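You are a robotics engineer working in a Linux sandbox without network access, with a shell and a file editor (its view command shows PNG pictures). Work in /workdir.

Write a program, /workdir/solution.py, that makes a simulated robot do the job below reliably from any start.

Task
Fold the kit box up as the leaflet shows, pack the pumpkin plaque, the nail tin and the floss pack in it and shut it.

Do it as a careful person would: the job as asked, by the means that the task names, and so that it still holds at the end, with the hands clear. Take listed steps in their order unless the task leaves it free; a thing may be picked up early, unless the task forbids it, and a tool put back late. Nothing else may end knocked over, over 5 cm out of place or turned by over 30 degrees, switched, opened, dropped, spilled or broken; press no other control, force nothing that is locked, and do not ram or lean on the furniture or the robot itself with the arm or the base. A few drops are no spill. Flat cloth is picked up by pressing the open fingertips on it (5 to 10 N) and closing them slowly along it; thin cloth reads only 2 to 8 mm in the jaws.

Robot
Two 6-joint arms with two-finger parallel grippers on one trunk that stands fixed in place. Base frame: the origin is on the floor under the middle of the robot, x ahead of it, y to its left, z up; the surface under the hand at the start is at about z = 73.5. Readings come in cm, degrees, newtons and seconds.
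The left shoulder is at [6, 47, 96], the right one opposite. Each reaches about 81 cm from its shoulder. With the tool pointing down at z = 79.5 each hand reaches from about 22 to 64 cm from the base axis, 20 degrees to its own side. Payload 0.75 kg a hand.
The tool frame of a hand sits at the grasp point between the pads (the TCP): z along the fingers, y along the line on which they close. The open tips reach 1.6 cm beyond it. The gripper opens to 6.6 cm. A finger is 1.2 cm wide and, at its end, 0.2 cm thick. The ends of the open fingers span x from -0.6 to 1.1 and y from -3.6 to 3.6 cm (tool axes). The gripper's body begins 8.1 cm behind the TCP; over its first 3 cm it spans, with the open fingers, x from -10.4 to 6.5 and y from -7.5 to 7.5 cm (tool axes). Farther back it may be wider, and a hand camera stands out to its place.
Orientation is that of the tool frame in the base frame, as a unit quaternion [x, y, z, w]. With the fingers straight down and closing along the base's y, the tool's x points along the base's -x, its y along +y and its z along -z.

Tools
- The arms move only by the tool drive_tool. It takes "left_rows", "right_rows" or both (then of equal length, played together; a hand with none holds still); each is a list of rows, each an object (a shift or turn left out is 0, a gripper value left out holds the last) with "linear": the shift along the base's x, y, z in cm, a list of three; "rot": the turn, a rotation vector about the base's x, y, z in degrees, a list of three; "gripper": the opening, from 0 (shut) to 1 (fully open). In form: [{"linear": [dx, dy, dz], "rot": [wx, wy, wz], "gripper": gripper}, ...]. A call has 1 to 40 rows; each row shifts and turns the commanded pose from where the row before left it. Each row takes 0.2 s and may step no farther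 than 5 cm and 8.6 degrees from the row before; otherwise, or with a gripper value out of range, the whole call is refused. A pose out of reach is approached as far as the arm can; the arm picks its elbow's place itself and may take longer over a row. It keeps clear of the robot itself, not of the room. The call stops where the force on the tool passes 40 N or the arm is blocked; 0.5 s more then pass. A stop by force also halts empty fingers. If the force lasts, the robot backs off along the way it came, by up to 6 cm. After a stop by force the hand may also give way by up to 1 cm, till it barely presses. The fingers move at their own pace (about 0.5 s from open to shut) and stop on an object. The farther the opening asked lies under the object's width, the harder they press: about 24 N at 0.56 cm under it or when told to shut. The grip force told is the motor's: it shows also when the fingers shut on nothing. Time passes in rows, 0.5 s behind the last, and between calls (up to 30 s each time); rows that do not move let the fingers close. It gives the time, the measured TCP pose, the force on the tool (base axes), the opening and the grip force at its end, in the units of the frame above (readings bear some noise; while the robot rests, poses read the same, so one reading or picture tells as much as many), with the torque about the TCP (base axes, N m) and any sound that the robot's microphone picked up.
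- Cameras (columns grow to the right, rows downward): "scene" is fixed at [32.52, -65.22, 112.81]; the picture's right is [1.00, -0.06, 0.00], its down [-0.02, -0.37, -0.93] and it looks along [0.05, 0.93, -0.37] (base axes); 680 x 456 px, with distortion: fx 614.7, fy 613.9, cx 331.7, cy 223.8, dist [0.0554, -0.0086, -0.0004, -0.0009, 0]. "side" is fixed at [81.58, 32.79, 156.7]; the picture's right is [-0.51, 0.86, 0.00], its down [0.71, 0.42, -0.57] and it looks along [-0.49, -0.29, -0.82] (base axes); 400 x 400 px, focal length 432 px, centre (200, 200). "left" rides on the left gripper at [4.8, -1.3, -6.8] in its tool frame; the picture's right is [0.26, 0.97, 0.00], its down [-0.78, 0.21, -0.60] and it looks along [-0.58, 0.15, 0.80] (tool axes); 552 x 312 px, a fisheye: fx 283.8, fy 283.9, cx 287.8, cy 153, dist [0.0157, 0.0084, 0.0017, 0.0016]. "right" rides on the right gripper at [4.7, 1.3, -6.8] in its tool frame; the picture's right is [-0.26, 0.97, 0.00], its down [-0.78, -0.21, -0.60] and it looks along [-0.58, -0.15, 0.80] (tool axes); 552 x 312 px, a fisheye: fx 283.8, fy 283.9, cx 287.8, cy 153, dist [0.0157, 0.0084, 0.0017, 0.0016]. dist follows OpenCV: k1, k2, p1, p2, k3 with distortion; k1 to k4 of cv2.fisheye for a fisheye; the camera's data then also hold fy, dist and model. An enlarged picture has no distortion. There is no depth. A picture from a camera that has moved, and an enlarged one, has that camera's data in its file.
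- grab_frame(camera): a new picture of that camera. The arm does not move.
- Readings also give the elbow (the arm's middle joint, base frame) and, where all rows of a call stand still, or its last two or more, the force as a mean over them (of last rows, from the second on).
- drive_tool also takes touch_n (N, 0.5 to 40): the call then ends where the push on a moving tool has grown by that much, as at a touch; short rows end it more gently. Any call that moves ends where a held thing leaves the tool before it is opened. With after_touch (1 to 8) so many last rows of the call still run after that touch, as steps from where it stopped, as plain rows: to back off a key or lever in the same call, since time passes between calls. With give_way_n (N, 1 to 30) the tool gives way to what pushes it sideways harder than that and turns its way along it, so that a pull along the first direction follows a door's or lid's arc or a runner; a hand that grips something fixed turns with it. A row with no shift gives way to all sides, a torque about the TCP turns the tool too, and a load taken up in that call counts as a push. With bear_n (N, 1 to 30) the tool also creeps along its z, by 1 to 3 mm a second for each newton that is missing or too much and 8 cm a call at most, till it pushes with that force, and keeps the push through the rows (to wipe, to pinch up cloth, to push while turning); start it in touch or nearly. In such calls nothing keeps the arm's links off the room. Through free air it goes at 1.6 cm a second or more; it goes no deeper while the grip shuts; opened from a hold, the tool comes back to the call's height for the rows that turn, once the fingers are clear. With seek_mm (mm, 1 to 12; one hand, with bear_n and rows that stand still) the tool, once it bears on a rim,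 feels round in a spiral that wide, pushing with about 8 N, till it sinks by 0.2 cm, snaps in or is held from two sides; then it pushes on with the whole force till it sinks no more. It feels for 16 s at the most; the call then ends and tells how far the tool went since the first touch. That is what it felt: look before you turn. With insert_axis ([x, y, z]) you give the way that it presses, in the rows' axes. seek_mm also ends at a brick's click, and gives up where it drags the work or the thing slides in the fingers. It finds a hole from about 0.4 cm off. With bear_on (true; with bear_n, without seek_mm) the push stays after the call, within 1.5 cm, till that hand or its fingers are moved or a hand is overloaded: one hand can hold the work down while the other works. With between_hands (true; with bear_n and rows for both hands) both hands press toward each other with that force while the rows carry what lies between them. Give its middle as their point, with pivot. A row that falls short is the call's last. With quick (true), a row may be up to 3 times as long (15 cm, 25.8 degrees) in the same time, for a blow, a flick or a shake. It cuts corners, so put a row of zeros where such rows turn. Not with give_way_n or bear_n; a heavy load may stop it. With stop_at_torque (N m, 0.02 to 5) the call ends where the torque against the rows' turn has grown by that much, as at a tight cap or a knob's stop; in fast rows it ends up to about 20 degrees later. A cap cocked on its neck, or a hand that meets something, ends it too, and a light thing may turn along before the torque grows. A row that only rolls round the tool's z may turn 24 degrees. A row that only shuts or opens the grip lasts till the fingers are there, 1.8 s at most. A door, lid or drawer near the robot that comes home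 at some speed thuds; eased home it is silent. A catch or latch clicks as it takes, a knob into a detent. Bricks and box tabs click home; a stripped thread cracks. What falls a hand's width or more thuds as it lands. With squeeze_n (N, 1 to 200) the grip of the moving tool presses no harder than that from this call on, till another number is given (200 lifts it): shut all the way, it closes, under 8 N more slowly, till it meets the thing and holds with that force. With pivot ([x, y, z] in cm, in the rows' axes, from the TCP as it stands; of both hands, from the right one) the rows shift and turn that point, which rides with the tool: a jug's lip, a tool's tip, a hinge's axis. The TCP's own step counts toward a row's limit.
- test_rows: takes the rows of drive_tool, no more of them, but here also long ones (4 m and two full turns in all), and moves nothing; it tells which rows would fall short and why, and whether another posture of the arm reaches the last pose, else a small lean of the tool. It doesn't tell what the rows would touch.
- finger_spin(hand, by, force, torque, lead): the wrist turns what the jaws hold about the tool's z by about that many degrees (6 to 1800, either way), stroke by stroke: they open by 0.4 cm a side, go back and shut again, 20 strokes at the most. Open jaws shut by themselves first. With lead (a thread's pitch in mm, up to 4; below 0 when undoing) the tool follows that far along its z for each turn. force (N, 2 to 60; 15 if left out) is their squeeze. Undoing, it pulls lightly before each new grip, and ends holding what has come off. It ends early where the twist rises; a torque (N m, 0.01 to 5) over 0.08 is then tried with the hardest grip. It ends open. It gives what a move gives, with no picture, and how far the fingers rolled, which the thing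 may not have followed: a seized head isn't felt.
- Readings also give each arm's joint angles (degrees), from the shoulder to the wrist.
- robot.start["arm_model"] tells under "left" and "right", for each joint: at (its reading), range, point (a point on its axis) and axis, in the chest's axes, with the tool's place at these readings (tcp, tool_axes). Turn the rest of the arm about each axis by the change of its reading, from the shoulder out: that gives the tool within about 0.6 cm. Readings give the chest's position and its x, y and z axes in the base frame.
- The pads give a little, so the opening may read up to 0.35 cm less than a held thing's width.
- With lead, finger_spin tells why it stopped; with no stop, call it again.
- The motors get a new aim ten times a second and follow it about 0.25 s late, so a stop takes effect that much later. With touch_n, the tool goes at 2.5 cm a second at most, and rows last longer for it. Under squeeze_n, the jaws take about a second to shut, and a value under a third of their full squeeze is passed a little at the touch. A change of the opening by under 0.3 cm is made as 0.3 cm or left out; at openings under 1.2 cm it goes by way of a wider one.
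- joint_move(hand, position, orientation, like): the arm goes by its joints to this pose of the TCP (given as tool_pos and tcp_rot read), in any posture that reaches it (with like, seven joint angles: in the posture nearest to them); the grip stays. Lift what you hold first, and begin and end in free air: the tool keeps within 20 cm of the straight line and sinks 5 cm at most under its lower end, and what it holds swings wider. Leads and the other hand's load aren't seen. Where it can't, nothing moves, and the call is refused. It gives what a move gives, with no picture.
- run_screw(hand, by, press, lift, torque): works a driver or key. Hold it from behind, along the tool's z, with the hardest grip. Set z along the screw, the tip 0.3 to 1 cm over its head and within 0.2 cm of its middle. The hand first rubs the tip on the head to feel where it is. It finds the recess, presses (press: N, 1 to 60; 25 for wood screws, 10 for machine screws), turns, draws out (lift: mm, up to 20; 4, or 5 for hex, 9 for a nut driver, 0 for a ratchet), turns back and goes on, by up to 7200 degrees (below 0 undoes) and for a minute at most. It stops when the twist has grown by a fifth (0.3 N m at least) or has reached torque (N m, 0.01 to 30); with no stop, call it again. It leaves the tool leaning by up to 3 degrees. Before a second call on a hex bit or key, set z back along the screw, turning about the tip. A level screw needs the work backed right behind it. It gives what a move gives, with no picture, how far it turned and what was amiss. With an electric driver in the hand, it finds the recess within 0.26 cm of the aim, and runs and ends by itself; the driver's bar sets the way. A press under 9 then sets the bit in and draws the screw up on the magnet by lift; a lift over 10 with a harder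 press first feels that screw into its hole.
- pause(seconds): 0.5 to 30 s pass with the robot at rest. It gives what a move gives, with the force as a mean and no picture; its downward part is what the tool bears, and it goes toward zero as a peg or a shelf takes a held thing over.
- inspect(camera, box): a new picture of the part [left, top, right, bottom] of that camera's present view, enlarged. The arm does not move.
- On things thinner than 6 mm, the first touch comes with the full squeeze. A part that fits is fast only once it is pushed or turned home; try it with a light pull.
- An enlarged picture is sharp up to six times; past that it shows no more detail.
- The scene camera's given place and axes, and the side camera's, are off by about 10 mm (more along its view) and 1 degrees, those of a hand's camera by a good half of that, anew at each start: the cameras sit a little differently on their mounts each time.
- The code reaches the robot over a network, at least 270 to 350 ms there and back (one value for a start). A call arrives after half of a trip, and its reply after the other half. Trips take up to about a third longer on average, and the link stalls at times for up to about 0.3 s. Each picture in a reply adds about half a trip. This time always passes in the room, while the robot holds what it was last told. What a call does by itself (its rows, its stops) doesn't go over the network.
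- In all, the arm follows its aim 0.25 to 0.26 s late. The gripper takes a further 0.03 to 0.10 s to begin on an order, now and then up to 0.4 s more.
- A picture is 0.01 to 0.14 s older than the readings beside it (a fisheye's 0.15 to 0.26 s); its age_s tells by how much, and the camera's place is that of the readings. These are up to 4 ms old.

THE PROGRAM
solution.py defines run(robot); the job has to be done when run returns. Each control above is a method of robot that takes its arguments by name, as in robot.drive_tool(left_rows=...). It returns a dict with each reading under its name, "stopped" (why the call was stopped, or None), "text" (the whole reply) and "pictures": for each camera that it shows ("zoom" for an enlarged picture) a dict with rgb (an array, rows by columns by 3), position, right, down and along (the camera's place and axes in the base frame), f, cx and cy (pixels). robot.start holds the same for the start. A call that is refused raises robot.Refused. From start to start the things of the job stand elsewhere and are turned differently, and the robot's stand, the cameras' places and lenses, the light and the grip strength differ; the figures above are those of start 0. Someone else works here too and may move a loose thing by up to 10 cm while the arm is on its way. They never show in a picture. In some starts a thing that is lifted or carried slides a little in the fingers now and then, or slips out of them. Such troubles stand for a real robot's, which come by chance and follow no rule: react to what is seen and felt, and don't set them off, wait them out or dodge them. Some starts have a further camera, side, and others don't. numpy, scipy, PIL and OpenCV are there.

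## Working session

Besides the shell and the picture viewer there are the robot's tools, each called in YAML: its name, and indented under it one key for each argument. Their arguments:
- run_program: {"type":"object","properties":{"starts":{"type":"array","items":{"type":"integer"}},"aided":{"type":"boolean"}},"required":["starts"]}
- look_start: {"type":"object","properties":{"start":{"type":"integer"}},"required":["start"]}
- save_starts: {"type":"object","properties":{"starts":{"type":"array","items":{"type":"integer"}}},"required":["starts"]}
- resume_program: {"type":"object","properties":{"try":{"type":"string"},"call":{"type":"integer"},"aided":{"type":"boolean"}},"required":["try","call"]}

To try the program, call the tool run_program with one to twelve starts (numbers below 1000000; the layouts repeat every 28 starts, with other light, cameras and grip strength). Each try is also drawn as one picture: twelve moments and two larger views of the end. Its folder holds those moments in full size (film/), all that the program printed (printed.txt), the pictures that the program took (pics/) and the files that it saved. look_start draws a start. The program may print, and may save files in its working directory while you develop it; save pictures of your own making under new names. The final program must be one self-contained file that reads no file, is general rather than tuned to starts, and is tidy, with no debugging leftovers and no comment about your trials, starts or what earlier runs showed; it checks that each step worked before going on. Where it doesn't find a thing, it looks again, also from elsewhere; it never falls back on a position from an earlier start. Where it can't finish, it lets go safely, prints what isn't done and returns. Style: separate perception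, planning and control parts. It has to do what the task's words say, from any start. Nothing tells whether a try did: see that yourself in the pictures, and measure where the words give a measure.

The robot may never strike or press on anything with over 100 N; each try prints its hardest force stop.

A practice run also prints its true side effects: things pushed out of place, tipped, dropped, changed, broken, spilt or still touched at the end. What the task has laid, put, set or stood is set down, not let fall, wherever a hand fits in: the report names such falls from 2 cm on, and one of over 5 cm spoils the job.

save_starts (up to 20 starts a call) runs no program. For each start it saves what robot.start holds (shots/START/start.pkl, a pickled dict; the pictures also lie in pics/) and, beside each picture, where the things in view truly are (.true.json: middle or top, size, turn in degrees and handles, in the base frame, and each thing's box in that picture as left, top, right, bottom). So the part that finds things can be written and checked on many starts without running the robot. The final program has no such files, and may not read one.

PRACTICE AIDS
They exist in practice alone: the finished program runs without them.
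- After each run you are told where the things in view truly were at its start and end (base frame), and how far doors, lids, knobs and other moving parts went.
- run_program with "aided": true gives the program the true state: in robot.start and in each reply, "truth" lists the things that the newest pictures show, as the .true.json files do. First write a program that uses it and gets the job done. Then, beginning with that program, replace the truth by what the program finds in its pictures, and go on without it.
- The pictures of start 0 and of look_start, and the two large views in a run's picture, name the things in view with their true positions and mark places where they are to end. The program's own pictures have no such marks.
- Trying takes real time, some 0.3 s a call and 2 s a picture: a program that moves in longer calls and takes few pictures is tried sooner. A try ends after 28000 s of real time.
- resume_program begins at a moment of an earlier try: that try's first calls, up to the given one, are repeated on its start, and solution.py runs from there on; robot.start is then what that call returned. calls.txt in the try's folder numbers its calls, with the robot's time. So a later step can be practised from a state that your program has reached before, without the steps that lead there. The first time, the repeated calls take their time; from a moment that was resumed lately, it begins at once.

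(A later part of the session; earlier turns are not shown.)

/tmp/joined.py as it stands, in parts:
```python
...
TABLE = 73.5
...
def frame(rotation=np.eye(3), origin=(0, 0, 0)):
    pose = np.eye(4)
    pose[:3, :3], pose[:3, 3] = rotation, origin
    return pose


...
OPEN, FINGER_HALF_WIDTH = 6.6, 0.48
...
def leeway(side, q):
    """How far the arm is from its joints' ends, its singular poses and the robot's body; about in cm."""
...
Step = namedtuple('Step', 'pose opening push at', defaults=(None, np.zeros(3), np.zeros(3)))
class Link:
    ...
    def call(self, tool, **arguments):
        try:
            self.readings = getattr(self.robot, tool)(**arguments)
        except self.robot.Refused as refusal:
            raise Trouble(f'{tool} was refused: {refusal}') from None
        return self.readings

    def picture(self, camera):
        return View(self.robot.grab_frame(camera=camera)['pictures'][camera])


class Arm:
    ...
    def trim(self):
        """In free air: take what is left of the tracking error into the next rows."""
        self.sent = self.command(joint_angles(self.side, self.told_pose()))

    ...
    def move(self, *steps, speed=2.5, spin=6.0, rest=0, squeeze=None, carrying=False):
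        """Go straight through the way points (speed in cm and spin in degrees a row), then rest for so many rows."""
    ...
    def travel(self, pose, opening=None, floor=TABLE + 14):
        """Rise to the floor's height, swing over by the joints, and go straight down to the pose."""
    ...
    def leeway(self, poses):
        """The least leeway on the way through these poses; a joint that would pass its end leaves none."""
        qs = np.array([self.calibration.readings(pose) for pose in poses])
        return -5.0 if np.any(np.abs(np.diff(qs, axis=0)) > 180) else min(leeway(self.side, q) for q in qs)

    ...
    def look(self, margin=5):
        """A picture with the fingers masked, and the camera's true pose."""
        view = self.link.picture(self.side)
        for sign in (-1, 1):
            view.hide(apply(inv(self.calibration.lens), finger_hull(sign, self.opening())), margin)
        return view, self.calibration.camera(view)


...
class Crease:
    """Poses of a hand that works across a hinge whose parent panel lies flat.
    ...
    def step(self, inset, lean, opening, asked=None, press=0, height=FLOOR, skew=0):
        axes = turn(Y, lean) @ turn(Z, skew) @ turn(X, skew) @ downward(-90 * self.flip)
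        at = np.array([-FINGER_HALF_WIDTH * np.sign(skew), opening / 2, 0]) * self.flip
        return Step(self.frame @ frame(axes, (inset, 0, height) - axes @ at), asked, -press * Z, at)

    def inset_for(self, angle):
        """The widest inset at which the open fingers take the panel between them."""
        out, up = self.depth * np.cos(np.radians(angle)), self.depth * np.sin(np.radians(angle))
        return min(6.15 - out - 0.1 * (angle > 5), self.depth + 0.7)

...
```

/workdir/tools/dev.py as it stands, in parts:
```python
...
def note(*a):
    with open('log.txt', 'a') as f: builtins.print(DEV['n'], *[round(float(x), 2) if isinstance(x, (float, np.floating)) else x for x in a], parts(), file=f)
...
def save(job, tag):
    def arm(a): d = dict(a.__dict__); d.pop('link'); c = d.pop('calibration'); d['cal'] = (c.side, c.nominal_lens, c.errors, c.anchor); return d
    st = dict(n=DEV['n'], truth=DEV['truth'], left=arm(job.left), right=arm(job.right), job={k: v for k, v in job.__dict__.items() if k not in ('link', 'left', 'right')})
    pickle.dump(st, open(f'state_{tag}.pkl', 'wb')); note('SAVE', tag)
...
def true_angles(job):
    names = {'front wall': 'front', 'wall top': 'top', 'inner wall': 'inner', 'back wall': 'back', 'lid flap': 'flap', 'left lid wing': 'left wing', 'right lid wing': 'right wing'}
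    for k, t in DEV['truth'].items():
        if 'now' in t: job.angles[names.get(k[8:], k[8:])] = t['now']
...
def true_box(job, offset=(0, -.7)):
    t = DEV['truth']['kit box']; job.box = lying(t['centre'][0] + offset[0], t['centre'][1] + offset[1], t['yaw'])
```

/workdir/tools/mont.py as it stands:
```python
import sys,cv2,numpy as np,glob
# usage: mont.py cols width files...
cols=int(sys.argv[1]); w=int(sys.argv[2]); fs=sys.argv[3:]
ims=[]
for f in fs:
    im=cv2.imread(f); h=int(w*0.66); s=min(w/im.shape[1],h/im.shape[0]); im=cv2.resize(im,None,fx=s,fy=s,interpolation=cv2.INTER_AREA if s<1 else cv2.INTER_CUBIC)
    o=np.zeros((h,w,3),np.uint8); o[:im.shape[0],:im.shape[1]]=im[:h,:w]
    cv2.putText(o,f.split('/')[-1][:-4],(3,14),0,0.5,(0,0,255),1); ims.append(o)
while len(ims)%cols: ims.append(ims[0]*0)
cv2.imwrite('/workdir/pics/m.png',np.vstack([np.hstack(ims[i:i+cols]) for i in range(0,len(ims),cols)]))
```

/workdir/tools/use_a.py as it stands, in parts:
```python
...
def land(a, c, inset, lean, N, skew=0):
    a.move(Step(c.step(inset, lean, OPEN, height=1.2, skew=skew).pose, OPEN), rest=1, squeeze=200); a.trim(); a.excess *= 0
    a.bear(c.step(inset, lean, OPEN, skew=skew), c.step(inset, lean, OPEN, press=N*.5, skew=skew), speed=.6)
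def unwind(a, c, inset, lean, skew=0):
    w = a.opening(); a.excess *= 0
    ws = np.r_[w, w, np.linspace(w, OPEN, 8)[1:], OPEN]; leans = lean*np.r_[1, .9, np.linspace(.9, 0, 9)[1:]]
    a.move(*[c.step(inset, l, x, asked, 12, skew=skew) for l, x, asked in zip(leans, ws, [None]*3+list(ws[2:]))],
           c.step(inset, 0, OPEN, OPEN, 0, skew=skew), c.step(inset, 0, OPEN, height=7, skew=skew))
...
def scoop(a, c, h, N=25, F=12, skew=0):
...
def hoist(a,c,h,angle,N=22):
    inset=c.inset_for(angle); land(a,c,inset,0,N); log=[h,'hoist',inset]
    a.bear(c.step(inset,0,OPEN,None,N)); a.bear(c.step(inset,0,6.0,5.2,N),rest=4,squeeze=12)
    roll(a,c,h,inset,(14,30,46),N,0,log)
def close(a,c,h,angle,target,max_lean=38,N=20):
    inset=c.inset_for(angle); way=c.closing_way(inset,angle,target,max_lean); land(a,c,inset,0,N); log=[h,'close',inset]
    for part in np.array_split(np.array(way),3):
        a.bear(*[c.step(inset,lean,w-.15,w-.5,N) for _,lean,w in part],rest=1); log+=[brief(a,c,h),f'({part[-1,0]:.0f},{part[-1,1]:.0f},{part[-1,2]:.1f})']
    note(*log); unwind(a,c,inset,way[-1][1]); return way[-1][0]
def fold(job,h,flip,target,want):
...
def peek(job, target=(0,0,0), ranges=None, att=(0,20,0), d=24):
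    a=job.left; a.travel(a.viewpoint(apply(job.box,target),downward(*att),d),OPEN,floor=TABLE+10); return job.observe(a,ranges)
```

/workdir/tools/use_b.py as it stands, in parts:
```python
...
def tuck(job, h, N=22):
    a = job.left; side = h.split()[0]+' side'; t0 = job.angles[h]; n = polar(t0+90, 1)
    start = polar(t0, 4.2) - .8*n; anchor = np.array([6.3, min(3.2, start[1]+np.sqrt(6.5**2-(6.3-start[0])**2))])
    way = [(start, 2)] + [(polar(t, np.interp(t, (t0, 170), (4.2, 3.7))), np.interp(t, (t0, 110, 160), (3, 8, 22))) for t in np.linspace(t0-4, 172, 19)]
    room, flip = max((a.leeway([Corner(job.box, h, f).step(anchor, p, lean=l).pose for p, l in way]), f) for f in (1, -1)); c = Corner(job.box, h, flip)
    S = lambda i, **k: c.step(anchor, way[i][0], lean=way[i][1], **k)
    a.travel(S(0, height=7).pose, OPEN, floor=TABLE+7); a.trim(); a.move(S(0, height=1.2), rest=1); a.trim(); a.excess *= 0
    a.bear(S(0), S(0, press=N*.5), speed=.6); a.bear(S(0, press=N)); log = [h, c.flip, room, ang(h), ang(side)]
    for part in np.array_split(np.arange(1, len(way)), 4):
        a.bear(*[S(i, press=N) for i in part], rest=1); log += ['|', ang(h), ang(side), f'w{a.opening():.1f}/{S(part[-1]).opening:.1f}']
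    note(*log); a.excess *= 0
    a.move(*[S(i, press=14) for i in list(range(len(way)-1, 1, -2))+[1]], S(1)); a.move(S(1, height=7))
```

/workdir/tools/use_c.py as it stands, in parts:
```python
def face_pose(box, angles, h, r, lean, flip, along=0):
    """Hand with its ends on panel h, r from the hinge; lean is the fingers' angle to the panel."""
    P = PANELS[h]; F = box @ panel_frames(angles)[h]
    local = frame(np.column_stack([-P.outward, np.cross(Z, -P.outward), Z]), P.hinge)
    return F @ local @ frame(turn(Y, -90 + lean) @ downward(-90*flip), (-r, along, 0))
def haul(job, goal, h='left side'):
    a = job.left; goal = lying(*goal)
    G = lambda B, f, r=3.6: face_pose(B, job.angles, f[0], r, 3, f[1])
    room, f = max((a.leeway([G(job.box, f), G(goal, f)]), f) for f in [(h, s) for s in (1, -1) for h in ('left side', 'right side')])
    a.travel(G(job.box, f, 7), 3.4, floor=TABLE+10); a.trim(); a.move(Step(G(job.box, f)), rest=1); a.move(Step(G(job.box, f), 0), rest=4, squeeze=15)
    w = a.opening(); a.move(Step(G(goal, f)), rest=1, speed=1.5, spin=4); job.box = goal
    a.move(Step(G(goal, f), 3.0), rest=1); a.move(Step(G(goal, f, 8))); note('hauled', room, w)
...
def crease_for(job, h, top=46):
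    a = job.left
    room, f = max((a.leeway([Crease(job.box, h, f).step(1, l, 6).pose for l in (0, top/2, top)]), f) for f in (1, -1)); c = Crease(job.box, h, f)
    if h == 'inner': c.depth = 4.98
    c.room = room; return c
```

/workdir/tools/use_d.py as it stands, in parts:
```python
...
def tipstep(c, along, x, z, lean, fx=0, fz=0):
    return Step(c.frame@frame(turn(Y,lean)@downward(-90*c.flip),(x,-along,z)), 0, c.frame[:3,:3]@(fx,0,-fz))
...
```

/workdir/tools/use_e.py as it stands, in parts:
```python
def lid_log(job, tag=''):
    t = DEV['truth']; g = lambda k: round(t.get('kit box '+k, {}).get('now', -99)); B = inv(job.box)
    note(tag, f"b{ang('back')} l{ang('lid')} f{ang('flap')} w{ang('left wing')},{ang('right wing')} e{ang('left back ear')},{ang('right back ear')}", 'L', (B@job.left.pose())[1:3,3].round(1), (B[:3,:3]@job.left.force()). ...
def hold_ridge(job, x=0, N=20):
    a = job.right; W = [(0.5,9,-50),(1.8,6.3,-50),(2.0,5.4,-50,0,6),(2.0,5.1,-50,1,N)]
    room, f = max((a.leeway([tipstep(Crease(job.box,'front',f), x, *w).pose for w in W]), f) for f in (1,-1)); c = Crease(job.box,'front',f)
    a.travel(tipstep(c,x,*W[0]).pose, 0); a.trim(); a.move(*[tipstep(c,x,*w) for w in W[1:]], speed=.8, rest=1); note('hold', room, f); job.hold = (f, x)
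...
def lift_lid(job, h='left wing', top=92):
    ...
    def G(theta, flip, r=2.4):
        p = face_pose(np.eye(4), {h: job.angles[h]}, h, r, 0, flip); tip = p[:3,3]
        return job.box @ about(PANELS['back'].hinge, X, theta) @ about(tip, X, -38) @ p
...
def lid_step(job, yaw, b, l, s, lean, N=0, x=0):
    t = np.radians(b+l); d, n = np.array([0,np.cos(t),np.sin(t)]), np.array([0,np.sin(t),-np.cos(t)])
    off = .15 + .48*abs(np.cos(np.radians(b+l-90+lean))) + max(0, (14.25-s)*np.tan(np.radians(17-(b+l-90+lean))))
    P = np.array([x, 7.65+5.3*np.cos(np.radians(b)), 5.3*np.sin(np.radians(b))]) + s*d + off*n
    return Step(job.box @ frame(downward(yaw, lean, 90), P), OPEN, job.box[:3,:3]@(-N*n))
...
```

```bash
cd /workdir
cat >> tools/use_e.py <<'E'
def bend_back(job, h, goal):
    a = job.left; G = lambda t, f, r=2.6: face_pose(job.box, {h: t}, h, r, 0, f); t0 = job.angles[h]
    room, f = max((a.leeway([G(t0, f), G(goal, f)]), f) for f in (1,-1))
    a.travel(G(t0, f, 7), 2.5, floor=TABLE+10); a.trim(); a.move(Step(G(t0, f)), rest=1); a.move(Step(G(t0, f), 0), rest=4, squeeze=20)
    a.move(*[Step(G(t, f), None, -4*Z) for t in np.linspace(t0, goal, 6)], rest=1); a.move(Step(G(goal, f), 2.5), rest=2); a.move(Step(G(goal, f, 8)), rest=1); lid_log(job, room)
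def push_lid(job):
    a = job.left; W = [(36,0,10.5,45),(60,0,10,45),(80,2,8,45),(90,14,6,42,3),(90,40,5.5,25,2),(90,58,6.5,15,2),(90,66,7,12,2),(90,72,7.5,10,3),(90,76,8,8,3),(90,79,8,6,3),(90,83,8.5,4,4),(90,87,9,2,5),(90,90,9.5,0,6),(90,90,9.5,0,14),(90,90,9.5,0,24)]
    room, yaw = max((a.leeway([lid_step(job, y, *w).pose for w in W]), y) for y in (90,-90)); note('push', room, yaw)
    first = lid_step(job, yaw, *W[0]).pose
    a.travel(first @ frame(origin=-7*Z), OPEN, floor=TABLE+24); a.move(Step(first), rest=1); a.trim()
    for k, w in enumerate(W[1:]):
        a.move(lid_step(job, yaw, *w), speed=1.2, rest=1); lid_log(job, w[:2])
        if w[1] == 58: save(job, 'nearly')
        if w[1] == 79: leave_ridge(job); lid_log(job)
    job.link.picture('scene'); end = lid_step(job, yaw, 90,90,9.5,0)
    a.move(end, Step(frame(origin=1*Z)@end.pose), rest=1); lid_log(job); a.move(Step(frame(origin=6*Z)@end.pose), rest=1); lid_log(job)
def leave_ridge(job):
    a = job.right; f, x = job.hold; c = Crease(job.box,'front',f); a.move(*[tipstep(c,x,*w) for w in [(2,5.4,-50),(1.0,5.9,-50),(-1,6.3,-50),(-3,7.5,-50),(-6,12,-40)]], speed=1)
E
cat > tools/e.py <<'E'
def experiment(job):
    bend_back(job,'flap',78); peek(job,(0,8,0),d=30); true_box(job,(0,.4)); true_angles(job); hold_ridge(job); save(job,'held')
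    lift_lid(job); save(job,'lifted'); push_lid(job); peek(job); save(job,'shut')
E
python3 tools/mk.py 071 tucked
```

```text
/workdir/runs/071_start16/state_tucked.pkl call 789
```

resume_program:
  try: "071_start16"
  call: 789
  aided: true

```text
start 16: the program ran to its end; ended at 1737 s after 32 calls; force stops 1, the hardest at 40 N; side effects: kit lid is still touched; kit roll is still touched; kit flap is still touched; picture: runs/072_start16/film.png
truly, at the start (base frame, cm): kit box middle [35.7, 11.0, 73.6], turned 5.0 degrees; pumpkin plaque middle [47.9, -13.1, 74.3], turned -20.0 degrees; kit box inside top [35.7, 11.2, 73.8], turned 5.0 degrees; nail tin middle [25.0, -16.9, 74.3], turned -88.0 degrees; floss pack middle [33.8, -16.2, 74.3], turned 161.0 degrees; kit box left side middle [25.4, 10.2, 73.6], turned to -0.0 degrees (shut 90.0, open 0.0); kit box front wall middle [36.5, 0.7, 73.6], turned to -0.0 degrees (shut 90.0, open 0.0); kit box back wall middle [34.8, 21.3, 73.6], turned to -0.0 degrees (shut 90.0, open 0.0); string pin middle [30.8, -23.6, 75.9], turned -90.0 degrees; kit box right side middle [46.0, 11.9, 73.6], turned to -0.0 degrees (shut 90.0, open 0.0); string pin middle [26.8, -23.6, 75.9], turned -90.0 degrees; kit box left front ear middle [26.3, -0.1, 73.6], turned to -0.0 degrees (shut 90.0, open 0.0); string pin middle [34.8, -23.6, 75.9], turned -90.0 degrees; kit box wall top middle [36.8, -2.2, 73.6], turned to -0.0 degrees (shut 90.0, open 0.0); kit box left back ear middle [24.6, 20.4, 73.6], turned to 0.0 degrees (shut 90.0, open 0.0); string pin middle [38.8, -23.6, 75.9], turned -90.0 degrees
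truly, at the end (base frame, cm): kit box middle [38.2, 11.6, 73.6], turned -2.0 degrees; pumpkin plaque middle [47.9, -13.1, 74.3], turned -20.0 degrees; kit box inside top [38.2, 11.8, 73.8], turned -2.0 degrees; nail tin middle [25.0, -16.9, 74.3], turned -88.0 degrees; floss pack middle [33.8, -16.2, 74.3], turned 161.0 degrees; kit box wall top middle [37.9, 4.4, 78.9], turned to 94.1 degrees (shut 90.0, open 0.0); kit box lid middle [38.3, 12.9, 82.5], turned to 59.7 degrees (shut 90.0, open 0.0); kit box inner wall middle [37.9, 4.7, 76.3], turned to 85.1 degrees (shut 90.0, open 0.0); kit box front wall middle [37.9, 4.0, 76.3], turned to 90.4 degrees (shut 90.0, open 0.0); kit box lid flap middle [38.0, 5.5, 84.1], turned to 86.6 degrees (shut 90.0, open 0.0); kit box left front ear middle [33.2, 4.5, 76.3], turned to 90.2 degrees (shut 90.0, open 0.0); kit box left lid wing middle [31.3, 12.0, 80.9], turned to 97.1 degrees (shut 90.0, open 0.0); kit box right lid wing middle [45.0, 11.4, 80.9], turned to 100.8 degrees (shut 90.0, open 0.0); kit box back wall middle [38.5, 19.2, 76.3], turned to 91.0 degrees (shut 90.0, open 0.0); kit box left back ear middle [33.6, 18.3, 76.3], turned to 106.4 degrees (shut 90.0, open 0.0); kit box right back ear middle [43.3, 17.9, 76.3], turned to 106.5 degrees (shut 90.0, open 0.0)
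truly, parts that move: kit box left side turns from 90 (shut) to 0 (open) degrees: -0 at the start, -0 to 90.7 on the way, 89.8 at the end; kit box front wall turns from 90 (shut) to 0 (open) degrees: -0 at the start, -0 to 90.6 on the way, 90.4 at the end; kit box back wall turns from 90 (shut) to 0 (open) degrees: -0 at the start, -0 to 91.2 on the way, 91 at the end; kit box right side turns from 90 (shut) to 0 (open) degrees: -0 at the start, -0 to 91.4 on the way, 89.8 at the end; kit box left front ear turns from 90 (shut) to 0 (open) degrees: -0 at the start, -0 to 90.4 on the way, 90.2 at the end; kit box wall top turns from 90 (shut) to 0 (open) degrees: -0 at the start, -0 to 94.5 on the way, 94.1 at the end; kit box left back ear turns from 90 (shut) to 0 (open) degrees: 0 at the start, 0 to 172 on the way, 106.4 at the end; kit box left lid wing turns from 90 (shut) to 0 (open) degrees: 99 at the start, 95.8 to 99 on the way, 97.1 at the end
```

```bash
cd /workdir; tools/lg 1 | sed -E 's/ [a-z]+=[-0-9?]*//g'
```

```text
== 072_start16
795 6.4 b0 l0 f81 w99,101 e89,98 L [28.9 8 ] [-0 -0 -3] R [-0 -0 0] [37.3,12.0 -1]
797 seen [37.47 12.35 -1.08] {} 0.68 104 [37.3,12.0 -1]
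799 hold 5.29 1 [37.3,12.0 -1]
799 SAVE held [37.3,12.0 -1]
799 lift 1.39 -1 [37.3,12.0 -1]
802 0.26 b0 l0 f81 w98,101 e?,? L [21.6 2.2] [0 0 2] R [-1 -3 22] [37.3,12.0 -1]
803 10 b9 l0 f81 w97,101 e?,? L [21.1 4.8] [-2 -0 -3] R [-2 -4 25] [37.4,12.1 -2 t1]
804 20 b17 l2 f81 w96,101 e?,? L [20.2 7 ] [0 1 -5] R [-2 -6 25] [37.4,12.1 -2 t1]
805 35 b? l6 f81 w96,101 e89,? L [18.1 9.9] [-2 3 -1] R [-1 -3 24] [37.4,12.1 -2 t1]
806 55 b? l7 f81 w97,101 e89,? L [14.1 12.7] [-2 4 -0] R [-1 -3 21] [37.4,12.1 -2 t1]
807 75 b? l6 f82 w97,101 e89,? L [9.3 14.1] [-3 4 0] R [-0 -2 21] [37.4,12.1 -2]
808 92 b? l5 f82 w97,101 e90,? L [5 13.9] [-3 5 -1] R [-1 -2 20] [37.4,12.1 -2]
809 b? l2 f82 w97,101 e90,? L [13.7 12.9] [4 -3 -2] R [-1 -2 22] [37.4,12.1 -2]
811 b? l0 f82 w97,? e90,98 L [11.8 19.5] [0 -0 -2] R [-0 -2 21] [37.4,12.1 -2]
811 SAVE lifted [37.4,12.1 -2]
811 push 7.66 90 [37.4,12.1 -2]
814 (60, 0) b59 l2 f85 w97,101 e?,? L [16.1 13.1] [-0 0 -3] R [-1 -4 21] [37.4,12.1 -2]
815 (80, 2) b79 l4 f85 w97,101 e?,? L [10.3 13 ] [-2 2 2] R [-1 -4 23] [37.4,12.1 -2]
816 (90, 14) b91 l16 f85 w97,101 e92,? L [6.2 11.3] [-2 4 2] R [-1 -4 22] [37.4,12.1 -2]
817 (90, 40) b91 l40 f85 w97,101 e94,98 L [4.2 9.9] [-2 3 3] R [-0 -4 22] [37.4,12.1 -2]
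818 (90, 58) b91 l57 f85 w97,101 e94,98 L [2.3 9 ] [-3 3 2] R [-0 -3 23] [37.4,12.1 -2]
818 SAVE nearly [37.4,12.1 -2]
819 (90, 66) b91 l60 f86 w97,101 e98,98 L [2 8.7] [-10 13 14] R [-1 -5 22] [37.4,12.1 -2]
820 (90, 72) b91 l60 f86 w97,101 e109,109 L [1.7 8.8] [-14 21 28] R [-3 -11 24] [37.7,11.9 -2]
821 FAIL Trouble('the left hand fell short: stopped in row 2 (left hand): the force on the tool passed its limit at 40 N (the readings are from after the stop); the commanded pose is now the measured one') [('experiment', 1077), (
```

```bash
cd /workdir
cat > tools/e.py <<'E'
def experiment(job):
    a, b = job.left, job.right; f, x = job.hold; c = Crease(job.box,'front',f); R = lambda *w: tipstep(c,x,*w)
    def L(l, h=5.35, lean=12, N=1): return lid_step(job, 90, 90, l, h/np.sin(np.radians(l)), lean, N)
    b.move(*[R(*w) for w in [(2,5.4,-50),(1.0,5.9,-50),(-1.2,6.5,-50),(-1.4,8.3,-50)]], speed=1, rest=1); lid_log(job)
    a.move(L(62), speed=.6, rest=1); lid_log(job,62)
    b.move(R(1.0,8.3,-50), speed=.6, rest=1); lid_log(job)
    for l, w in ((66,(1.3,7.9)),(70,(1.3,7.4)),(74,(1.2,7.0)),(78,(1.0,6.6))):
        b.move(R(*w,-50), speed=.6); a.move(L(l), speed=.6, rest=1); lid_log(job,l)
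    b.move(R(-2,7,-50), R(-6,12,-40), rest=1); lid_log(job); save(job,'in')
    for l, N in ((84,2),(90,4),(90,10),(90,20)): a.move(L(l,N=N), speed=.6, rest=1); lid_log(job,l)
    for l in (90,84,70,50): a.move(L(l,N=0), speed=.6, rest=1); lid_log(job,l)
E
python3 tools/mk.py 072 nearly
```

```text
/workdir/runs/072_start16/state_nearly.pkl call 818
```

resume_program:
  try: "072_start16"
  call: 818
  aided: true

```text
start 16: the program ran to its end; ended at 1763 s after 20 calls; force stops 0; side effects: kit lid is still touched; picture: runs/073_start16/film.png
truly, at the start (base frame, cm): kit box middle [35.7, 11.0, 73.6], turned 5.0 degrees; pumpkin plaque middle [47.9, -13.1, 74.3], turned -20.0 degrees; kit box inside top [35.7, 11.2, 73.8], turned 5.0 degrees; nail tin middle [25.0, -16.9, 74.3], turned -88.0 degrees; floss pack middle [33.8, -16.2, 74.3], turned 161.0 degrees; kit box left side middle [25.4, 10.2, 73.6], turned to -0.0 degrees (shut 90.0, open 0.0); kit box front wall middle [36.5, 0.7, 73.6], turned to -0.0 degrees (shut 90.0, open 0.0); kit box back wall middle [34.8, 21.3, 73.6], turned to -0.0 degrees (shut 90.0, open 0.0); string pin middle [30.8, -23.6, 75.9], turned -90.0 degrees; kit box right side middle [46.0, 11.9, 73.6], turned to -0.0 degrees (shut 90.0, open 0.0); string pin middle [26.8, -23.6, 75.9], turned -90.0 degrees; kit box left front ear middle [26.3, -0.1, 73.6], turned to -0.0 degrees (shut 90.0, open 0.0); string pin middle [34.8, -23.6, 75.9], turned -90.0 degrees; kit box wall top middle [36.8, -2.2, 73.6], turned to -0.0 degrees (shut 90.0, open 0.0); kit box left back ear middle [24.6, 20.4, 73.6], turned to 0.0 degrees (shut 90.0, open 0.0); string pin middle [38.8, -23.6, 75.9], turned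 -90.0 degrees
truly, at the end (base frame, cm): kit box middle [37.5, 11.3, 73.7], turned -2.0 degrees; pumpkin plaque middle [47.9, -13.1, 74.3], turned -20.0 degrees; kit box inside top [37.5, 11.5, 73.8], turned -2.0 degrees; nail tin middle [25.0, -16.9, 74.3], turned -88.0 degrees; floss pack middle [33.8, -16.2, 74.3], turned 161.0 degrees; kit box lid middle [37.6, 14.2, 83.5], turned to 58.4 degrees (shut 90.0, open 0.0); kit box lid flap middle [37.4, 7.7, 86.2], turned to 100.2 degrees (shut 90.0, open 0.0); kit box left lid wing middle [30.6, 12.9, 82.2], turned to 97.1 degrees (shut 90.0, open 0.0); kit box right lid wing middle [44.4, 12.5, 82.2], turned to 100.7 degrees (shut 90.0, open 0.0); kit box back wall middle [37.8, 19.4, 76.3], turned to 81.7 degrees (shut 90.0, open 0.0); kit box wall top middle [37.3, 4.0, 78.9], turned to 93.6 degrees (shut 90.0, open 0.0); kit box left back ear middle [33.0, 18.7, 76.3], turned to 90.9 degrees (shut 90.0, open 0.0); kit box right back ear middle [42.5, 18.5, 76.3], turned to 90.7 degrees (shut 90.0, open 0.0); kit box front wall middle [37.3, 3.6, 76.3], turned to 89.5 degrees (shut 90.0, open 0.0); kit box left side middle [29.9, 11.5, 76.3], turned to 89.9 degrees (shut 90.0, open 0.0); kit box inner wall middle [37.3, 4.4, 76.3], turned to 85.6 degrees (shut 90.0, open 0.0)
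truly, parts that move: kit box left side turns from 90 (shut) to 0 (open) degrees: -0 at the start, -0 to 89.9 on the way, 89.9 at the end; kit box front wall turns from 90 (shut) to 0 (open) degrees: -0 at the start, -0 to 90.6 on the way, 89.5 at the end; kit box back wall turns from 90 (shut) to 0 (open) degrees: -0 at the start, -0 to 90.6 on the way, 81.7 at the end; kit box right side turns from 90 (shut) to 0 (open) degrees: -0 at the start, -0 to 90 on the way, 90 at the end; kit box left front ear turns from 90 (shut) to 0 (open) degrees: -0 at the start, -0 to 90.4 on the way, 89.6 at the end; kit box wall top turns from 90 (shut) to 0 (open) degrees: -0 at the start, -0 to 94.5 on the way, 93.6 at the end; kit box left back ear turns from 90 (shut) to 0 (open) degrees: 0 at the start, 0 to 94.3 on the way, 90.9 at the end; kit box right back ear turns from 90 (shut) to 0 (open) degrees: 97.7 at the start, 90.7 to 97.7 on the way, 90.7 at the end
```

```bash
cd /workdir; tools/lg 1 | sed -E 's/ [a-z]+=[-0-9?]*//g'
```

```text
== 073_start16
819 b91 l57 f85 w97,101 e94,98 L [2.2 9 ] [-3 2 1] R [3 3 -2] [37.4,12.0 -2]
820 62 b91 l61 f85 w97,101 e94,98 L [2.3 8.5] [-3 2 1] R [3 3 -3] [37.4,12.0 -2]
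821 b91 l60 f94 w97,101 e94,98 L [2.3 8.5] [-3 4 5] R [-3 -4 1] [37.5,11.9 -1]
823 66 b91 l61 f100 w97,101 e94,98 L [2.1 8.5] [-1 2 10] R [-1 -3 -1] [37.5,11.9 -1]
825 70 b91 l64 f101 w97,101 e94,98 L [2 8.2] [-3 2 12] R [-1 -4 -2] [37.5,11.9 -1]
827 74 b90 l72 f103 w97,101 e94,98 L [2 7.3] [1 -1 3] R [-1 0 1] [37.5,11.9 -1]
829 78 b90 l76 f103 w97,101 e94,98 L [2 6.9] [-0 -0 3] R [-1 1 0] [37.5,11.9 -1]
830 b90 l76 f100 w97,101 e94,98 L [2 6.9] [1 -0 3] R [3 4 -2] [37.5,11.9 -1]
830 SAVE in [37.5,11.9 -1]
831 84 b89 l83 f100 w97,101 e94,98 L [2 6.3] [1 -1 2] R [3 3 -1] [37.5,11.9 -1]
832 90 b88 l93 f100 w97,101 e94,94 L [2.2 5.5] [1 -0 3] R [2 3 -2] [37.4,12.1 -1]
833 90 b88 l94 f100 w97,101 e94,94 L [2.3 5.4] [1 -1 3] R [3 4 -2] [37.4,12.2 -1]
834 90 b88 l95 f100 w97,101 e94,94 L [2.3 5.3] [2 -2 14] R [3 3 -2] [37.4,12.2 -1]
835 90 b88 l91 f100 w97,101 e94,94 L [2.1 5.7] [-0 -1 -1] R [3 2 -2] [37.5,12.1 -1]
836 84 b87 l85 f100 w97,101 e93,93 L [2.1 6.3] [-0 -0 -2] R [2 4 -2] [37.6,12.0 -1]
837 70 b86 l74 f100 w97,101 e93,93 L [2.2 7.5] [0 1 -3] R [3 3 -2] [37.6,11.7 -2]
838 50 b82 l58 f100 w97,101 e91,91 L [2.4 10.2] [1 1 -2] R [3 3 -1] [37.5,11.3 -2]
```

```bash
cd /workdir
python3 - <<'E'
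s=open('/workdir/tools/use_a.py').read()
s=s.replace("    note(*log); unwind(a,c,inset,way[-1][1]); return way[-1][0]","    note(*log); a.excess *= 0; back=[w for w in way[::-2] if w[0]>=min(110,way[-1][0])]\n    a.move(*[c.step(inset,lean,w,w,14) for _,lean,w in back]); unwind(a,c,inset,back[-1][1]); return way[-1][0]")
open('/workdir/tools/use_a.py','w').write(s)
E
cat >> tools/use_e.py <<'E'
def fold2(job,h,want,target):
    a=job.left; c=crease_for(job,h); note('room',h,c.room,c.flip); a.travel(c.step(2,15,OPEN,height=11).pose,OPEN,floor=TABLE+10); a.look(); true_box(job,(0,.4))
    for k in range(5):
        c=Crease(job.box,h,c.flip); angle=job.angles.get(h,0)
        if angle>want: break
        a.move(Step(c.step(c.inset_for(angle),0,OPEN,height=7).pose))
        if angle<3: scoop(a,c,h)
        elif angle<30: hoist(a,c,h,angle)
        else: close(a,c,h,angle,target)
        a.move(Step(c.step(2,15,OPEN,height=11).pose),rest=1); a.look(); true_angles(job); true_box(job,(0,.4))
def push_lid(job):
    a = job.left; W = [(36,0,10.5,45),(60,0,10,45),(80,2,8,45),(90,14,6,42,3),(90,35,5.5,28,2),(90,50,6,18,2)]
    room, yaw = max((a.leeway([lid_step(job, y, *w).pose for w in W]), y) for y in (90,-90)); note('push', room, yaw)
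    first = lid_step(job, yaw, *W[0]).pose
    a.travel(first @ frame(origin=-7*Z), OPEN, floor=TABLE+24); a.move(Step(first), rest=1); a.trim()
    for w in W[1:]: a.move(lid_step(job, yaw, *w), speed=1.2, rest=1); lid_log(job, w[:2])
    save(job,'nearly')
def shut_lid(job):
    a, b = job.left, job.right; f, x = job.hold; c = Crease(job.box,'front',f); R = lambda *w: tipstep(c,x,*w)
    def L(l, h=4.6, lean=12, N=1): return lid_step(job, 90, 90, l, h/np.sin(np.radians(l)), lean, N)
    b.move(*[R(*w) for w in [(2,5.4,-50),(1.0,5.9,-50),(-1.2,6.5,-55),(-3,8.8,-55)]], speed=1, rest=1); lid_log(job)
    a.move(L(61), speed=.6, rest=1); lid_log(job,61)
    b.move(R(-1,8.8,-55), R(1.0,8.6,-55,4), speed=.6, rest=1); lid_log(job)
    for l, w in ((66,(1.3,7.8)),(70,(1.3,7.2)),(74,(1.2,6.8)),(78,(1.0,6.5))):
        b.move(R(*w,-55,4,2), speed=.6); a.move(L(l,N=5), speed=.6, rest=1); lid_log(job,l)
    b.move(R(-2,7,-50), R(-6,12,-40), rest=1); lid_log(job); save(job,'in')
    for l, N in ((84,5),(90,5),(90,10),(90,16)): a.move(L(l,N=N), speed=.6, rest=1); lid_log(job,l)
    for l in (90,84,70,50): a.move(L(l,N=0), speed=.6, rest=1); lid_log(job,l)
    job.link.call('pause', seconds=20); lid_log(job)
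E
cat > tools/e.py <<'E'
def experiment(job):
    true_box(job,(0,.4)); haul(job,(40,10,14)); true_box(job,(0,.4)); peek(job,(0,15,0),d=30)
    fold2(job,'right wing',90,177); fold2(job,'flap',58,128)
    true_box(job,(0,.4)); haul(job,(37,13,0)); peek(job,(0,8,0),d=30); true_box(job,(0,.4)); true_angles(job)
    for h in ('left back ear','right back ear'): tuck(job,h); peek(job,(0,8,0),d=30); true_box(job,(0,.4)); true_angles(job)
    save(job,'tucked'); hold_ridge(job); lift_lid(job); push_lid(job); shut_lid(job); peek(job); save(job,'shut')
E
python3 tools/mk.py 066 flap
```

```text
/workdir/runs/066_start16/state_flap.pkl call 695
```

resume_program:
  try: "066_start16"
  call: 695
  aided: true

```text
start 16: the program ran to its end; ended at 1585 s after 60 calls; force stops 1, the hardest at 40 N; side effects: kit is still touched; kit left back ear is still touched; picture: runs/074_start16/film.png
truly, at the start (base frame, cm): kit box middle [35.7, 11.0, 73.6], turned 5.0 degrees; pumpkin plaque middle [47.9, -13.1, 74.3], turned -20.0 degrees; kit box inside top [35.7, 11.2, 73.8], turned 5.0 degrees; nail tin middle [25.0, -16.9, 74.3], turned -88.0 degrees; floss pack middle [33.8, -16.2, 74.3], turned 161.0 degrees; kit box left side middle [25.4, 10.2, 73.6], turned to -0.0 degrees (shut 90.0, open 0.0); kit box front wall middle [36.5, 0.7, 73.6], turned to -0.0 degrees (shut 90.0, open 0.0); kit box back wall middle [34.8, 21.3, 73.6], turned to -0.0 degrees (shut 90.0, open 0.0); string pin middle [30.8, -23.6, 75.9], turned -90.0 degrees; kit box right side middle [46.0, 11.9, 73.6], turned to -0.0 degrees (shut 90.0, open 0.0); string pin middle [26.8, -23.6, 75.9], turned -90.0 degrees; kit box left front ear middle [26.3, -0.1,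 73.6], turned to -0.0 degrees (shut 90.0, open 0.0); string pin middle [34.8, -23.6, 75.9], turned -90.0 degrees; kit box wall top middle [36.8, -2.2, 73.6], turned to -0.0 degrees (shut 90.0, open 0.0); kit box left back ear middle [24.6, 20.4, 73.6], turned to 0.0 degrees (shut 90.0, open 0.0); string pin middle [38.8, -23.6, 75.9], turned -90.0 degrees
truly, at the end (base frame, cm): kit box middle [36.1, 12.6, 73.7], turned 0.0 degrees; pumpkin plaque middle [47.9, -13.1, 74.3], turned -20.0 degrees; kit box inside top [36.1, 12.8, 73.8], turned 0.0 degrees; nail tin middle [25.0, -16.9, 74.3], turned -88.0 degrees; floss pack middle [33.8, -16.2, 74.3], turned 161.0 degrees; kit box left back ear middle [29.2, 17.1, 76.3], turned to 164.3 degrees (shut 90.0, open 0.0); kit box left side middle [28.4, 12.6, 76.3], turned to 90.2 degrees (shut 90.0, open 0.0); kit box back wall middle [36.1, 23.0, 73.7], turned to -0.0 degrees (shut 90.0, open 0.0); kit box right back ear middle [41.1, 21.4, 76.2], turned to 60.4 degrees (shut 90.0, open 0.0); kit box right side middle [43.7, 12.6, 76.3], turned to 91.4 degrees (shut 90.0, open 0.0); kit box inner wall middle [36.1, 5.7, 76.3], turned to 86.6 degrees (shut 90.0, open 0.0); kit box wall top middle [36.1, 5.3, 78.9], turned to 92.7 degrees (shut 90.0, open 0.0); kit box front wall middle [36.1, 4.9, 76.3], turned to 89.5 degrees (shut 90.0, open 0.0); kit box lid middle [36.1, 32.8, 73.6], turned to 0.0 degrees (shut 90.0, open 0.0); kit box left lid wing middle [29.2, 33.1, 75.6], turned to 99.1 degrees (shut 90.0, open 0.0); kit box right lid wing middle [43.3, 33.1, 75.7], turned to 90.3 degrees (shut 90.0, open 0.0)
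truly, parts that move: kit box left side turns from 90 (shut) to 0 (open) degrees: -0 at the start, -0 to 91.4 on the way, 90.2 at the end; kit box front wall turns from 90 (shut) to 0 (open) degrees: -0 at the start, -0 to 89.5 on the way, 89.5 at the end; kit box back wall turns from 90 (shut) to 0 (open) degrees: -0 at the start, -0.1 to 0.3 on the way, -0 at the end; kit box right side turns from 90 (shut) to 0 (open) degrees: -0 at the start, -0 to 91.5 on the way, 91.4 at the end; kit box left front ear turns from 90 (shut) to 0 (open) degrees: -0 at the start, -0 to -0 on the way, -0 at the end; kit box wall top turns from 90 (shut) to 0 (open) degrees: -0 at the start, -0 to 92.7 on the way, 92.7 at the end; kit box left back ear turns from 90 (shut) to 0 (open) degrees: 0 at the start, 0 to 172 on the way, 164.3 at the end; kit box lid flap turns from 90 (shut) to 0 (open) degrees: 26.5 at the start, 26.5 to 119.2 on the way, 62.4 at the end
```

```bash
cd /workdir; tools/lg 1 'ear\|seen\|room' | sed -E 's/ [a-z]+=[-0-9?]*//g' | sed -E '/^[0-9]+ (10|20|35|55|75) b/d'
```

```text
== 074_start16
701 hauled 5.15 0.22 [39.8,9.4 14]
711 right wing close 4.22 | 104 u3.9 w4.6 g0 N12 (95,23,5.1) | 139 u3.9 w2.8 g0 N18 (129,38,3.3) | 169 u4.1 w1.1 g0 N16 (163,26,1.8) [39.7,9.6 14]
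726 flap hoist 2.09 | 47 u1.7 w5.1 g7 N20 | 67 u1.4 w4.5 g1 N22 | 82 u1.2 w3.7 g0 N14 [0 0 -4.68] [39.6,9.2 14]
735 flap close 2.84 | 68 u2.0 w3.8 g0 N22 (68,0,4.3) | 92 u2.1 w3.3 g0 N21 (93,21,3.8) | 119 u2.1 w2.1 g0 N18 (118,38,2.8) [39.9,8.4 14]
745 hauled 5.04 0.22 [36.6,12.3 0]
```

```bash
cd /workdir; tail -4 runs/074*/log.txt | cut -c1-330
```

```text
735 flap close 2.84 | 68 u2.0 w3.8 g0 N22 (68,0,4.3) | 92 u2.1 w3.3 g0 N21 (93,21,3.8) | 119 u2.1 w2.1 g0 N18 (118,38,2.8) [39.9,8.4 14 ls=90? fw=90? rs=91? lfe=90? wt=93? lbe=60 rbe=60 rfe=90? iw=86? llw=99 rlw=90 lf=119]
745 hauled 5.04 0.22 [36.6,12.3 0 ls=91 fw=90 rs=91 lfe=90? wt=93 lbe=60 rbe=60 rfe=90? iw=86 llw=99 rlw=90? lf=62?]
747 seen [36.8  12.56 -0.22] {} 0.82 164 [36.6,12.3 0 ls=91 fw=90 rs=91 lfe=90? wt=93 lbe=60 rbe=60 rfe=90? iw=86 llw=99 rlw=90? lf=62?]
755 FAIL Trouble('the left hand fell short: stopped in row 2 (left hand): the force on the tool passed its limit at 40 N (the readings are from after the stop); the commanded pose is now the measured one') [('experiment', 1109), ('tuck', 954), ('bear', 637), ('move', 617), ('send', 633)] [36.5,12.7 0 ls=90 fw=90 rs=91 lfe=90? wt
```

```bash
cd /workdir; sed -i 's/tuck(job,h);/tuck(job,h,13);/; s/    for h in (.left back ear/    save(job,"creased")\n&/' tools/e.py; sed -i 's/a.move(\*\[S(i, press=14) for i in list(range(len(way)-1, 1, -2))+\[1\]\], S(1)); a.move(S(1, height=7))/a.move(*[S(i, press=10) for i in list(range(len(way)-1, 1, -2))+[1]], S(1)); a.move(S(1, height=7))/' tools/use_b.py; python3 tools/mk.py 066 flap
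```

```text
/workdir/runs/066_start16/state_flap.pkl call 695
```

resume_program:
  try: "066_start16"
  call: 695
  aided: true

```text
start 16: the program ran to its end; ended at 1490 s after 15 calls; force stops 1, the hardest at 47 N; side effects: kit right dust is still touched; picture: runs/075_start16/film.png
truly, at the start (base frame, cm): kit box middle [35.7, 11.0, 73.6], turned 5.0 degrees; pumpkin plaque middle [47.9, -13.1, 74.3], turned -20.0 degrees; kit box inside top [35.7, 11.2, 73.8], turned 5.0 degrees; nail tin middle [25.0, -16.9, 74.3], turned -88.0 degrees; floss pack middle [33.8, -16.2, 74.3], turned 161.0 degrees; kit box left side middle [25.4, 10.2, 73.6], turned to -0.0 degrees (shut 90.0, open 0.0); kit box front wall middle [36.5, 0.7, 73.6], turned to -0.0 degrees (shut 90.0, open 0.0); kit box back wall middle [34.8, 21.3, 73.6], turned to -0.0 degrees (shut 90.0, open 0.0); string pin middle [30.8, -23.6, 75.9], turned -90.0 degrees; kit box right side middle [46.0, 11.9, 73.6], turned to -0.0 degrees (shut 90.0, open 0.0); string pin middle [26.8, -23.6, 75.9], turned -90.0 degrees; kit box left front ear middle [26.3, -0.1, 73.6], turned to -0.0 degrees (shut 90.0, open 0.0); string pin middle [34.8, -23.6, 75.9], turned -90.0 degrees; kit box wall top middle [36.8, -2.2, 73.6], turned to -0.0 degrees (shut 90.0, open 0.0); kit box left back ear middle [24.6, 20.4, 73.6], turned to 0.0 degrees (shut 90.0, open 0.0); string pin middle [38.8, -23.6, 75.9], turned -90.0 degrees
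truly, at the end (base frame, cm): kit box middle [39.3, 8.8, 73.7], turned 21.0 degrees; pumpkin plaque middle [47.9, -13.1, 74.3], turned -20.0 degrees; kit box inside top [39.2, 8.9, 73.8], turned 21.0 degrees; nail tin middle [25.0, -16.9, 74.3], turned -88.0 degrees; floss pack middle [33.8, -16.2, 74.3], turned 161.0 degrees; kit box right lid wing middle [39.4, 30.6, 75.6], turned to 73.8 degrees (shut 90.0, open 0.0); kit box lid middle [32.2, 27.6, 73.6], turned to -0.0 degrees (shut 90.0, open 0.0); kit box lid flap middle [29.0, 36.1, 74.6], turned to 26.4 degrees (shut 90.0, open 0.0); kit box right back ear middle [40.9, 18.7, 76.2], turned to 60.3 degrees (shut 90.0, open 0.0); kit box back wall middle [35.7, 18.4, 73.6], turned to -0.0 degrees (shut 90.0, open 0.0); kit box left lid wing middle [25.7, 25.5, 75.6], turned to 99.4 degrees (shut 90.0, open 0.0); kit box left back ear middle [31.4, 15.2, 76.3], turned to 60.1 degrees (shut 90.0, open 0.0); kit box right side middle [46.4, 11.4, 76.3], turned to 91.4 degrees (shut 90.0, open 0.0); string pin middle [34.8, -28.4, 75.9], turned -90.0 degrees; string pin middle [30.8, -28.4, 75.9], turned -90.0 degrees; string pin middle [38.8, -28.4, 75.9], turned -90.0 degrees
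truly, parts that move: kit box left side turns from 90 (shut) to 0 (open) degrees: -0 at the start, -0 to 89.5 on the way, 89.5 at the end; kit box front wall turns from 90 (shut) to 0 (open) degrees: -0 at the start, -0 to 89.5 on the way, 89.5 at the end; kit box back wall turns from 90 (shut) to 0 (open) degrees: -0 at the start, -0 to -0 on the way, -0 at the end; kit box right side turns from 90 (shut) to 0 (open) degrees: -0 at the start, -0 to 91.4 on the way, 91.4 at the end; kit box left front ear turns from 90 (shut) to 0 (open) degrees: -0 at the start, -0 to -0 on the way, -0 at the end; kit box wall top turns from 90 (shut) to 0 (open) degrees: -0 at the start, -0 to 92.7 on the way, 92.7 at the end; kit box left back ear turns from 90 (shut) to 0 (open) degrees: 0 at the start, 0 to 60.1 on the way, 60.1 at the end; kit box lid flap turns from 90 (shut) to 0 (open) degrees: 26.5 at the start, 26.4 to 26.5 on the way, 26.4 at the end
```

```bash
cd /workdir; tools/lg 1 'close\|hoist\|seen\|room' | sed -E 's/ [a-z]+=[-0-9?]*//g' | sed -E '/^[0-9]+ (10|20|35|55|75) b/d'
```

```text
== 075_start16
701 hauled 5.15 0.22 [39.8,9.4 14]
```

```bash
cd /workdir; python3 - <<'E'
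s=open('/workdir/tools/use_a.py').read()
s=s.replace("    a.move(Step(c.step(inset, lean, OPEN, height=1.2, skew=skew).pose, OPEN), rest=1, squeeze=200)","    d=.8*(inset>2.2); a.move(Step(c.step(inset-d, lean, OPEN, height=6.5, skew=skew).pose, OPEN), Step(c.step(inset-d, lean, OPEN, height=1.2, skew=skew).pose), Step(c.step(inset, lean, OPEN, height=1.2, skew=skew).pose, OPEN), rest=1, squeeze=200)")
open('/workdir/tools/use_a.py','w').write(s)
E
python3 tools/mk.py 066 flap
```

```text
/workdir/runs/066_start16/state_flap.pkl call 695
```

resume_program:
  try: "066_start16"
  call: 695
  aided: true

```text
start 16: the program ran to its end; ended at 1490 s after 15 calls; force stops 1, the hardest at 44 N; side effects: kit right dust is still touched; picture: runs/076_start16/film.png
truly, at the start (base frame, cm): kit box middle [35.7, 11.0, 73.6], turned 5.0 degrees; pumpkin plaque middle [47.9, -13.1, 74.3], turned -20.0 degrees; kit box inside top [35.7, 11.2, 73.8], turned 5.0 degrees; nail tin middle [25.0, -16.9, 74.3], turned -88.0 degrees; floss pack middle [33.8, -16.2, 74.3], turned 161.0 degrees; kit box left side middle [25.4, 10.2, 73.6], turned to -0.0 degrees (shut 90.0, open 0.0); kit box front wall middle [36.5, 0.7, 73.6], turned to -0.0 degrees (shut 90.0, open 0.0); kit box back wall middle [34.8, 21.3, 73.6], turned to -0.0 degrees (shut 90.0, open 0.0); string pin middle [30.8, -23.6, 75.9], turned -90.0 degrees; kit box right side middle [46.0, 11.9, 73.6], turned to -0.0 degrees (shut 90.0, open 0.0); string pin middle [26.8, -23.6, 75.9], turned -90.0 degrees; kit box left front ear middle [26.3, -0.1, 73.6], turned to -0.0 degrees (shut 90.0, open 0.0); string pin middle [34.8, -23.6, 75.9], turned -90.0 degrees; kit box wall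 top middle [36.8, -2.2, 73.6], turned to -0.0 degrees (shut 90.0, open 0.0); kit box left back ear middle [24.6, 20.4, 73.6], turned to 0.0 degrees (shut 90.0, open 0.0); string pin middle [38.8, -23.6, 75.9], turned -90.0 degrees
truly, at the end (base frame, cm): kit box middle [39.4, 8.7, 73.6], turned 20.0 degrees; pumpkin plaque middle [47.9, -13.1, 74.3], turned -20.0 degrees; kit box inside top [39.3, 8.8, 73.8], turned 20.0 degrees; nail tin middle [25.0, -16.9, 74.3], turned -88.0 degrees; floss pack middle [33.8, -16.2, 74.3], turned 161.0 degrees; kit box right lid wing middle [39.5, 30.5, 75.6], turned to 73.2 degrees (shut 90.0, open 0.0); kit box lid middle [32.4, 27.5, 73.6], turned to 0.0 degrees (shut 90.0, open 0.0); kit box lid flap middle [29.2, 36.1, 74.6], turned to 26.4 degrees (shut 90.0, open 0.0); kit box right back ear middle [41.0, 18.6, 76.2], turned to 60.3 degrees (shut 90.0, open 0.0); kit box back wall middle [35.8, 18.3, 73.6], turned to -0.0 degrees (shut 90.0, open 0.0); kit box left lid wing middle [25.8, 25.4, 75.6], turned to 99.6 degrees (shut 90.0, open 0.0); kit box left back ear middle [31.5, 15.1, 76.3], turned to 60.1 degrees (shut 90.0, open 0.0); kit box right side middle [46.5, 11.3, 76.3], turned to 91.4 degrees (shut 90.0, open 0.0); string pin middle [34.8, -28.4, 75.9], turned -90.0 degrees; string pin middle [30.8, -28.4, 75.9], turned -90.0 degrees; string pin middle [38.8, -28.4, 75.9], turned -90.0 degrees
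truly, parts that move: kit box left side turns from 90 (shut) to 0 (open) degrees: -0 at the start, -0 to 89.5 on the way, 89.5 at the end; kit box front wall turns from 90 (shut) to 0 (open) degrees: -0 at the start, -0 to 89.5 on the way, 89.5 at the end; kit box back wall turns from 90 (shut) to 0 (open) degrees: -0 at the start, -0 to -0 on the way, -0 at the end; kit box right side turns from 90 (shut) to 0 (open) degrees: -0 at the start, -0 to 91.4 on the way, 91.4 at the end; kit box left front ear turns from 90 (shut) to 0 (open) degrees: -0 at the start, -0 to -0 on the way, -0 at the end; kit box wall top turns from 90 (shut) to 0 (open) degrees: -0 at the start, -0 to 92.7 on the way, 92.7 at the end; kit box left back ear turns from 90 (shut) to 0 (open) degrees: 0 at the start, 0 to 60.1 on the way, 60.1 at the end; kit box lid flap turns from 90 (shut) to 0 (open) degrees: 26.5 at the start, 26.4 to 26.5 on the way, 26.4 at the end
```

```bash
cd /workdir; tools/lg 1 'close\|hoist\|seen\|room' | sed -E 's/ [a-z]+=[-0-9?]*//g' | sed -E '/^[0-9]+ (10|20|35|55|75) b/d'
```

```text
== 076_start16
701 hauled 5.15 0.22 [39.9,9.4 13]
```

```bash
cd /workdir; cut -c1-420 runs/076*/log.txt | sed -E 's/ [a-z]+=[-0-9?]*//g'; grep -n "def close" -A6 solution.py | cut -c1-200; ls runs/076*/film; python3 tools/mont.py 2 600 runs/076*/film/1[01]*.png
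```

```text
701 hauled 5.15 0.22 [39.9,9.4 13]
703 seen [40.02  9.81 13.45] {} 0.83 156 [39.9,9.4 13]
703 room right wing 2.84 -1 [39.9,9.4 13]
710 FAIL Trouble('the left hand fell short: stopped in row 6 (left hand): the force on the tool passed its limit at 44 N (the readings are from after the stop); the commanded pose is now the measured one') [('experiment', 1107), ('fold2', 1084), ('close', 885), ('bear', 637), ('move', 617), ('send', 633)] [39.7,9.0 18]
882:def close(a,c,h,angle,target,max_lean=38,N=20):
883-    inset=c.inset_for(angle); way=c.closing_way(inset,angle,target,max_lean); land(a,c,inset,0,N); log=[h,'close',inset]
884-    for part in np.array_split(np.array(way),3):
885-        a.bear(*[c.step(inset,lean,w-.15,w-.5,N) for _,lean,w in part],rest=1); log+=[brief(a,c,h),f'({part[-1,0]:.0f},{part[-1,1]:.0f},{part[-1,2]:.1f})']
886-    note(*log); a.excess *= 0; back=[w for w in way[::-2] if w[0]>=min(110,way[-1][0])]
887-    a.move(*[c.step(inset,lean,w,w,14) for _,lean,w in back]); unwind(a,c,inset,back[-1][1]); return way[-1][0]
888-def fold(job,h,flip,target,want):
00_1451s.png
01_1451s.png
02_1451s.png
03_1451s.png
04_1451s.png
05_1451s.png
06_1490s.png
07_1490s.png
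08_1490s.png
09_1490s.png
10_1490s.png
11_1490s.png
```

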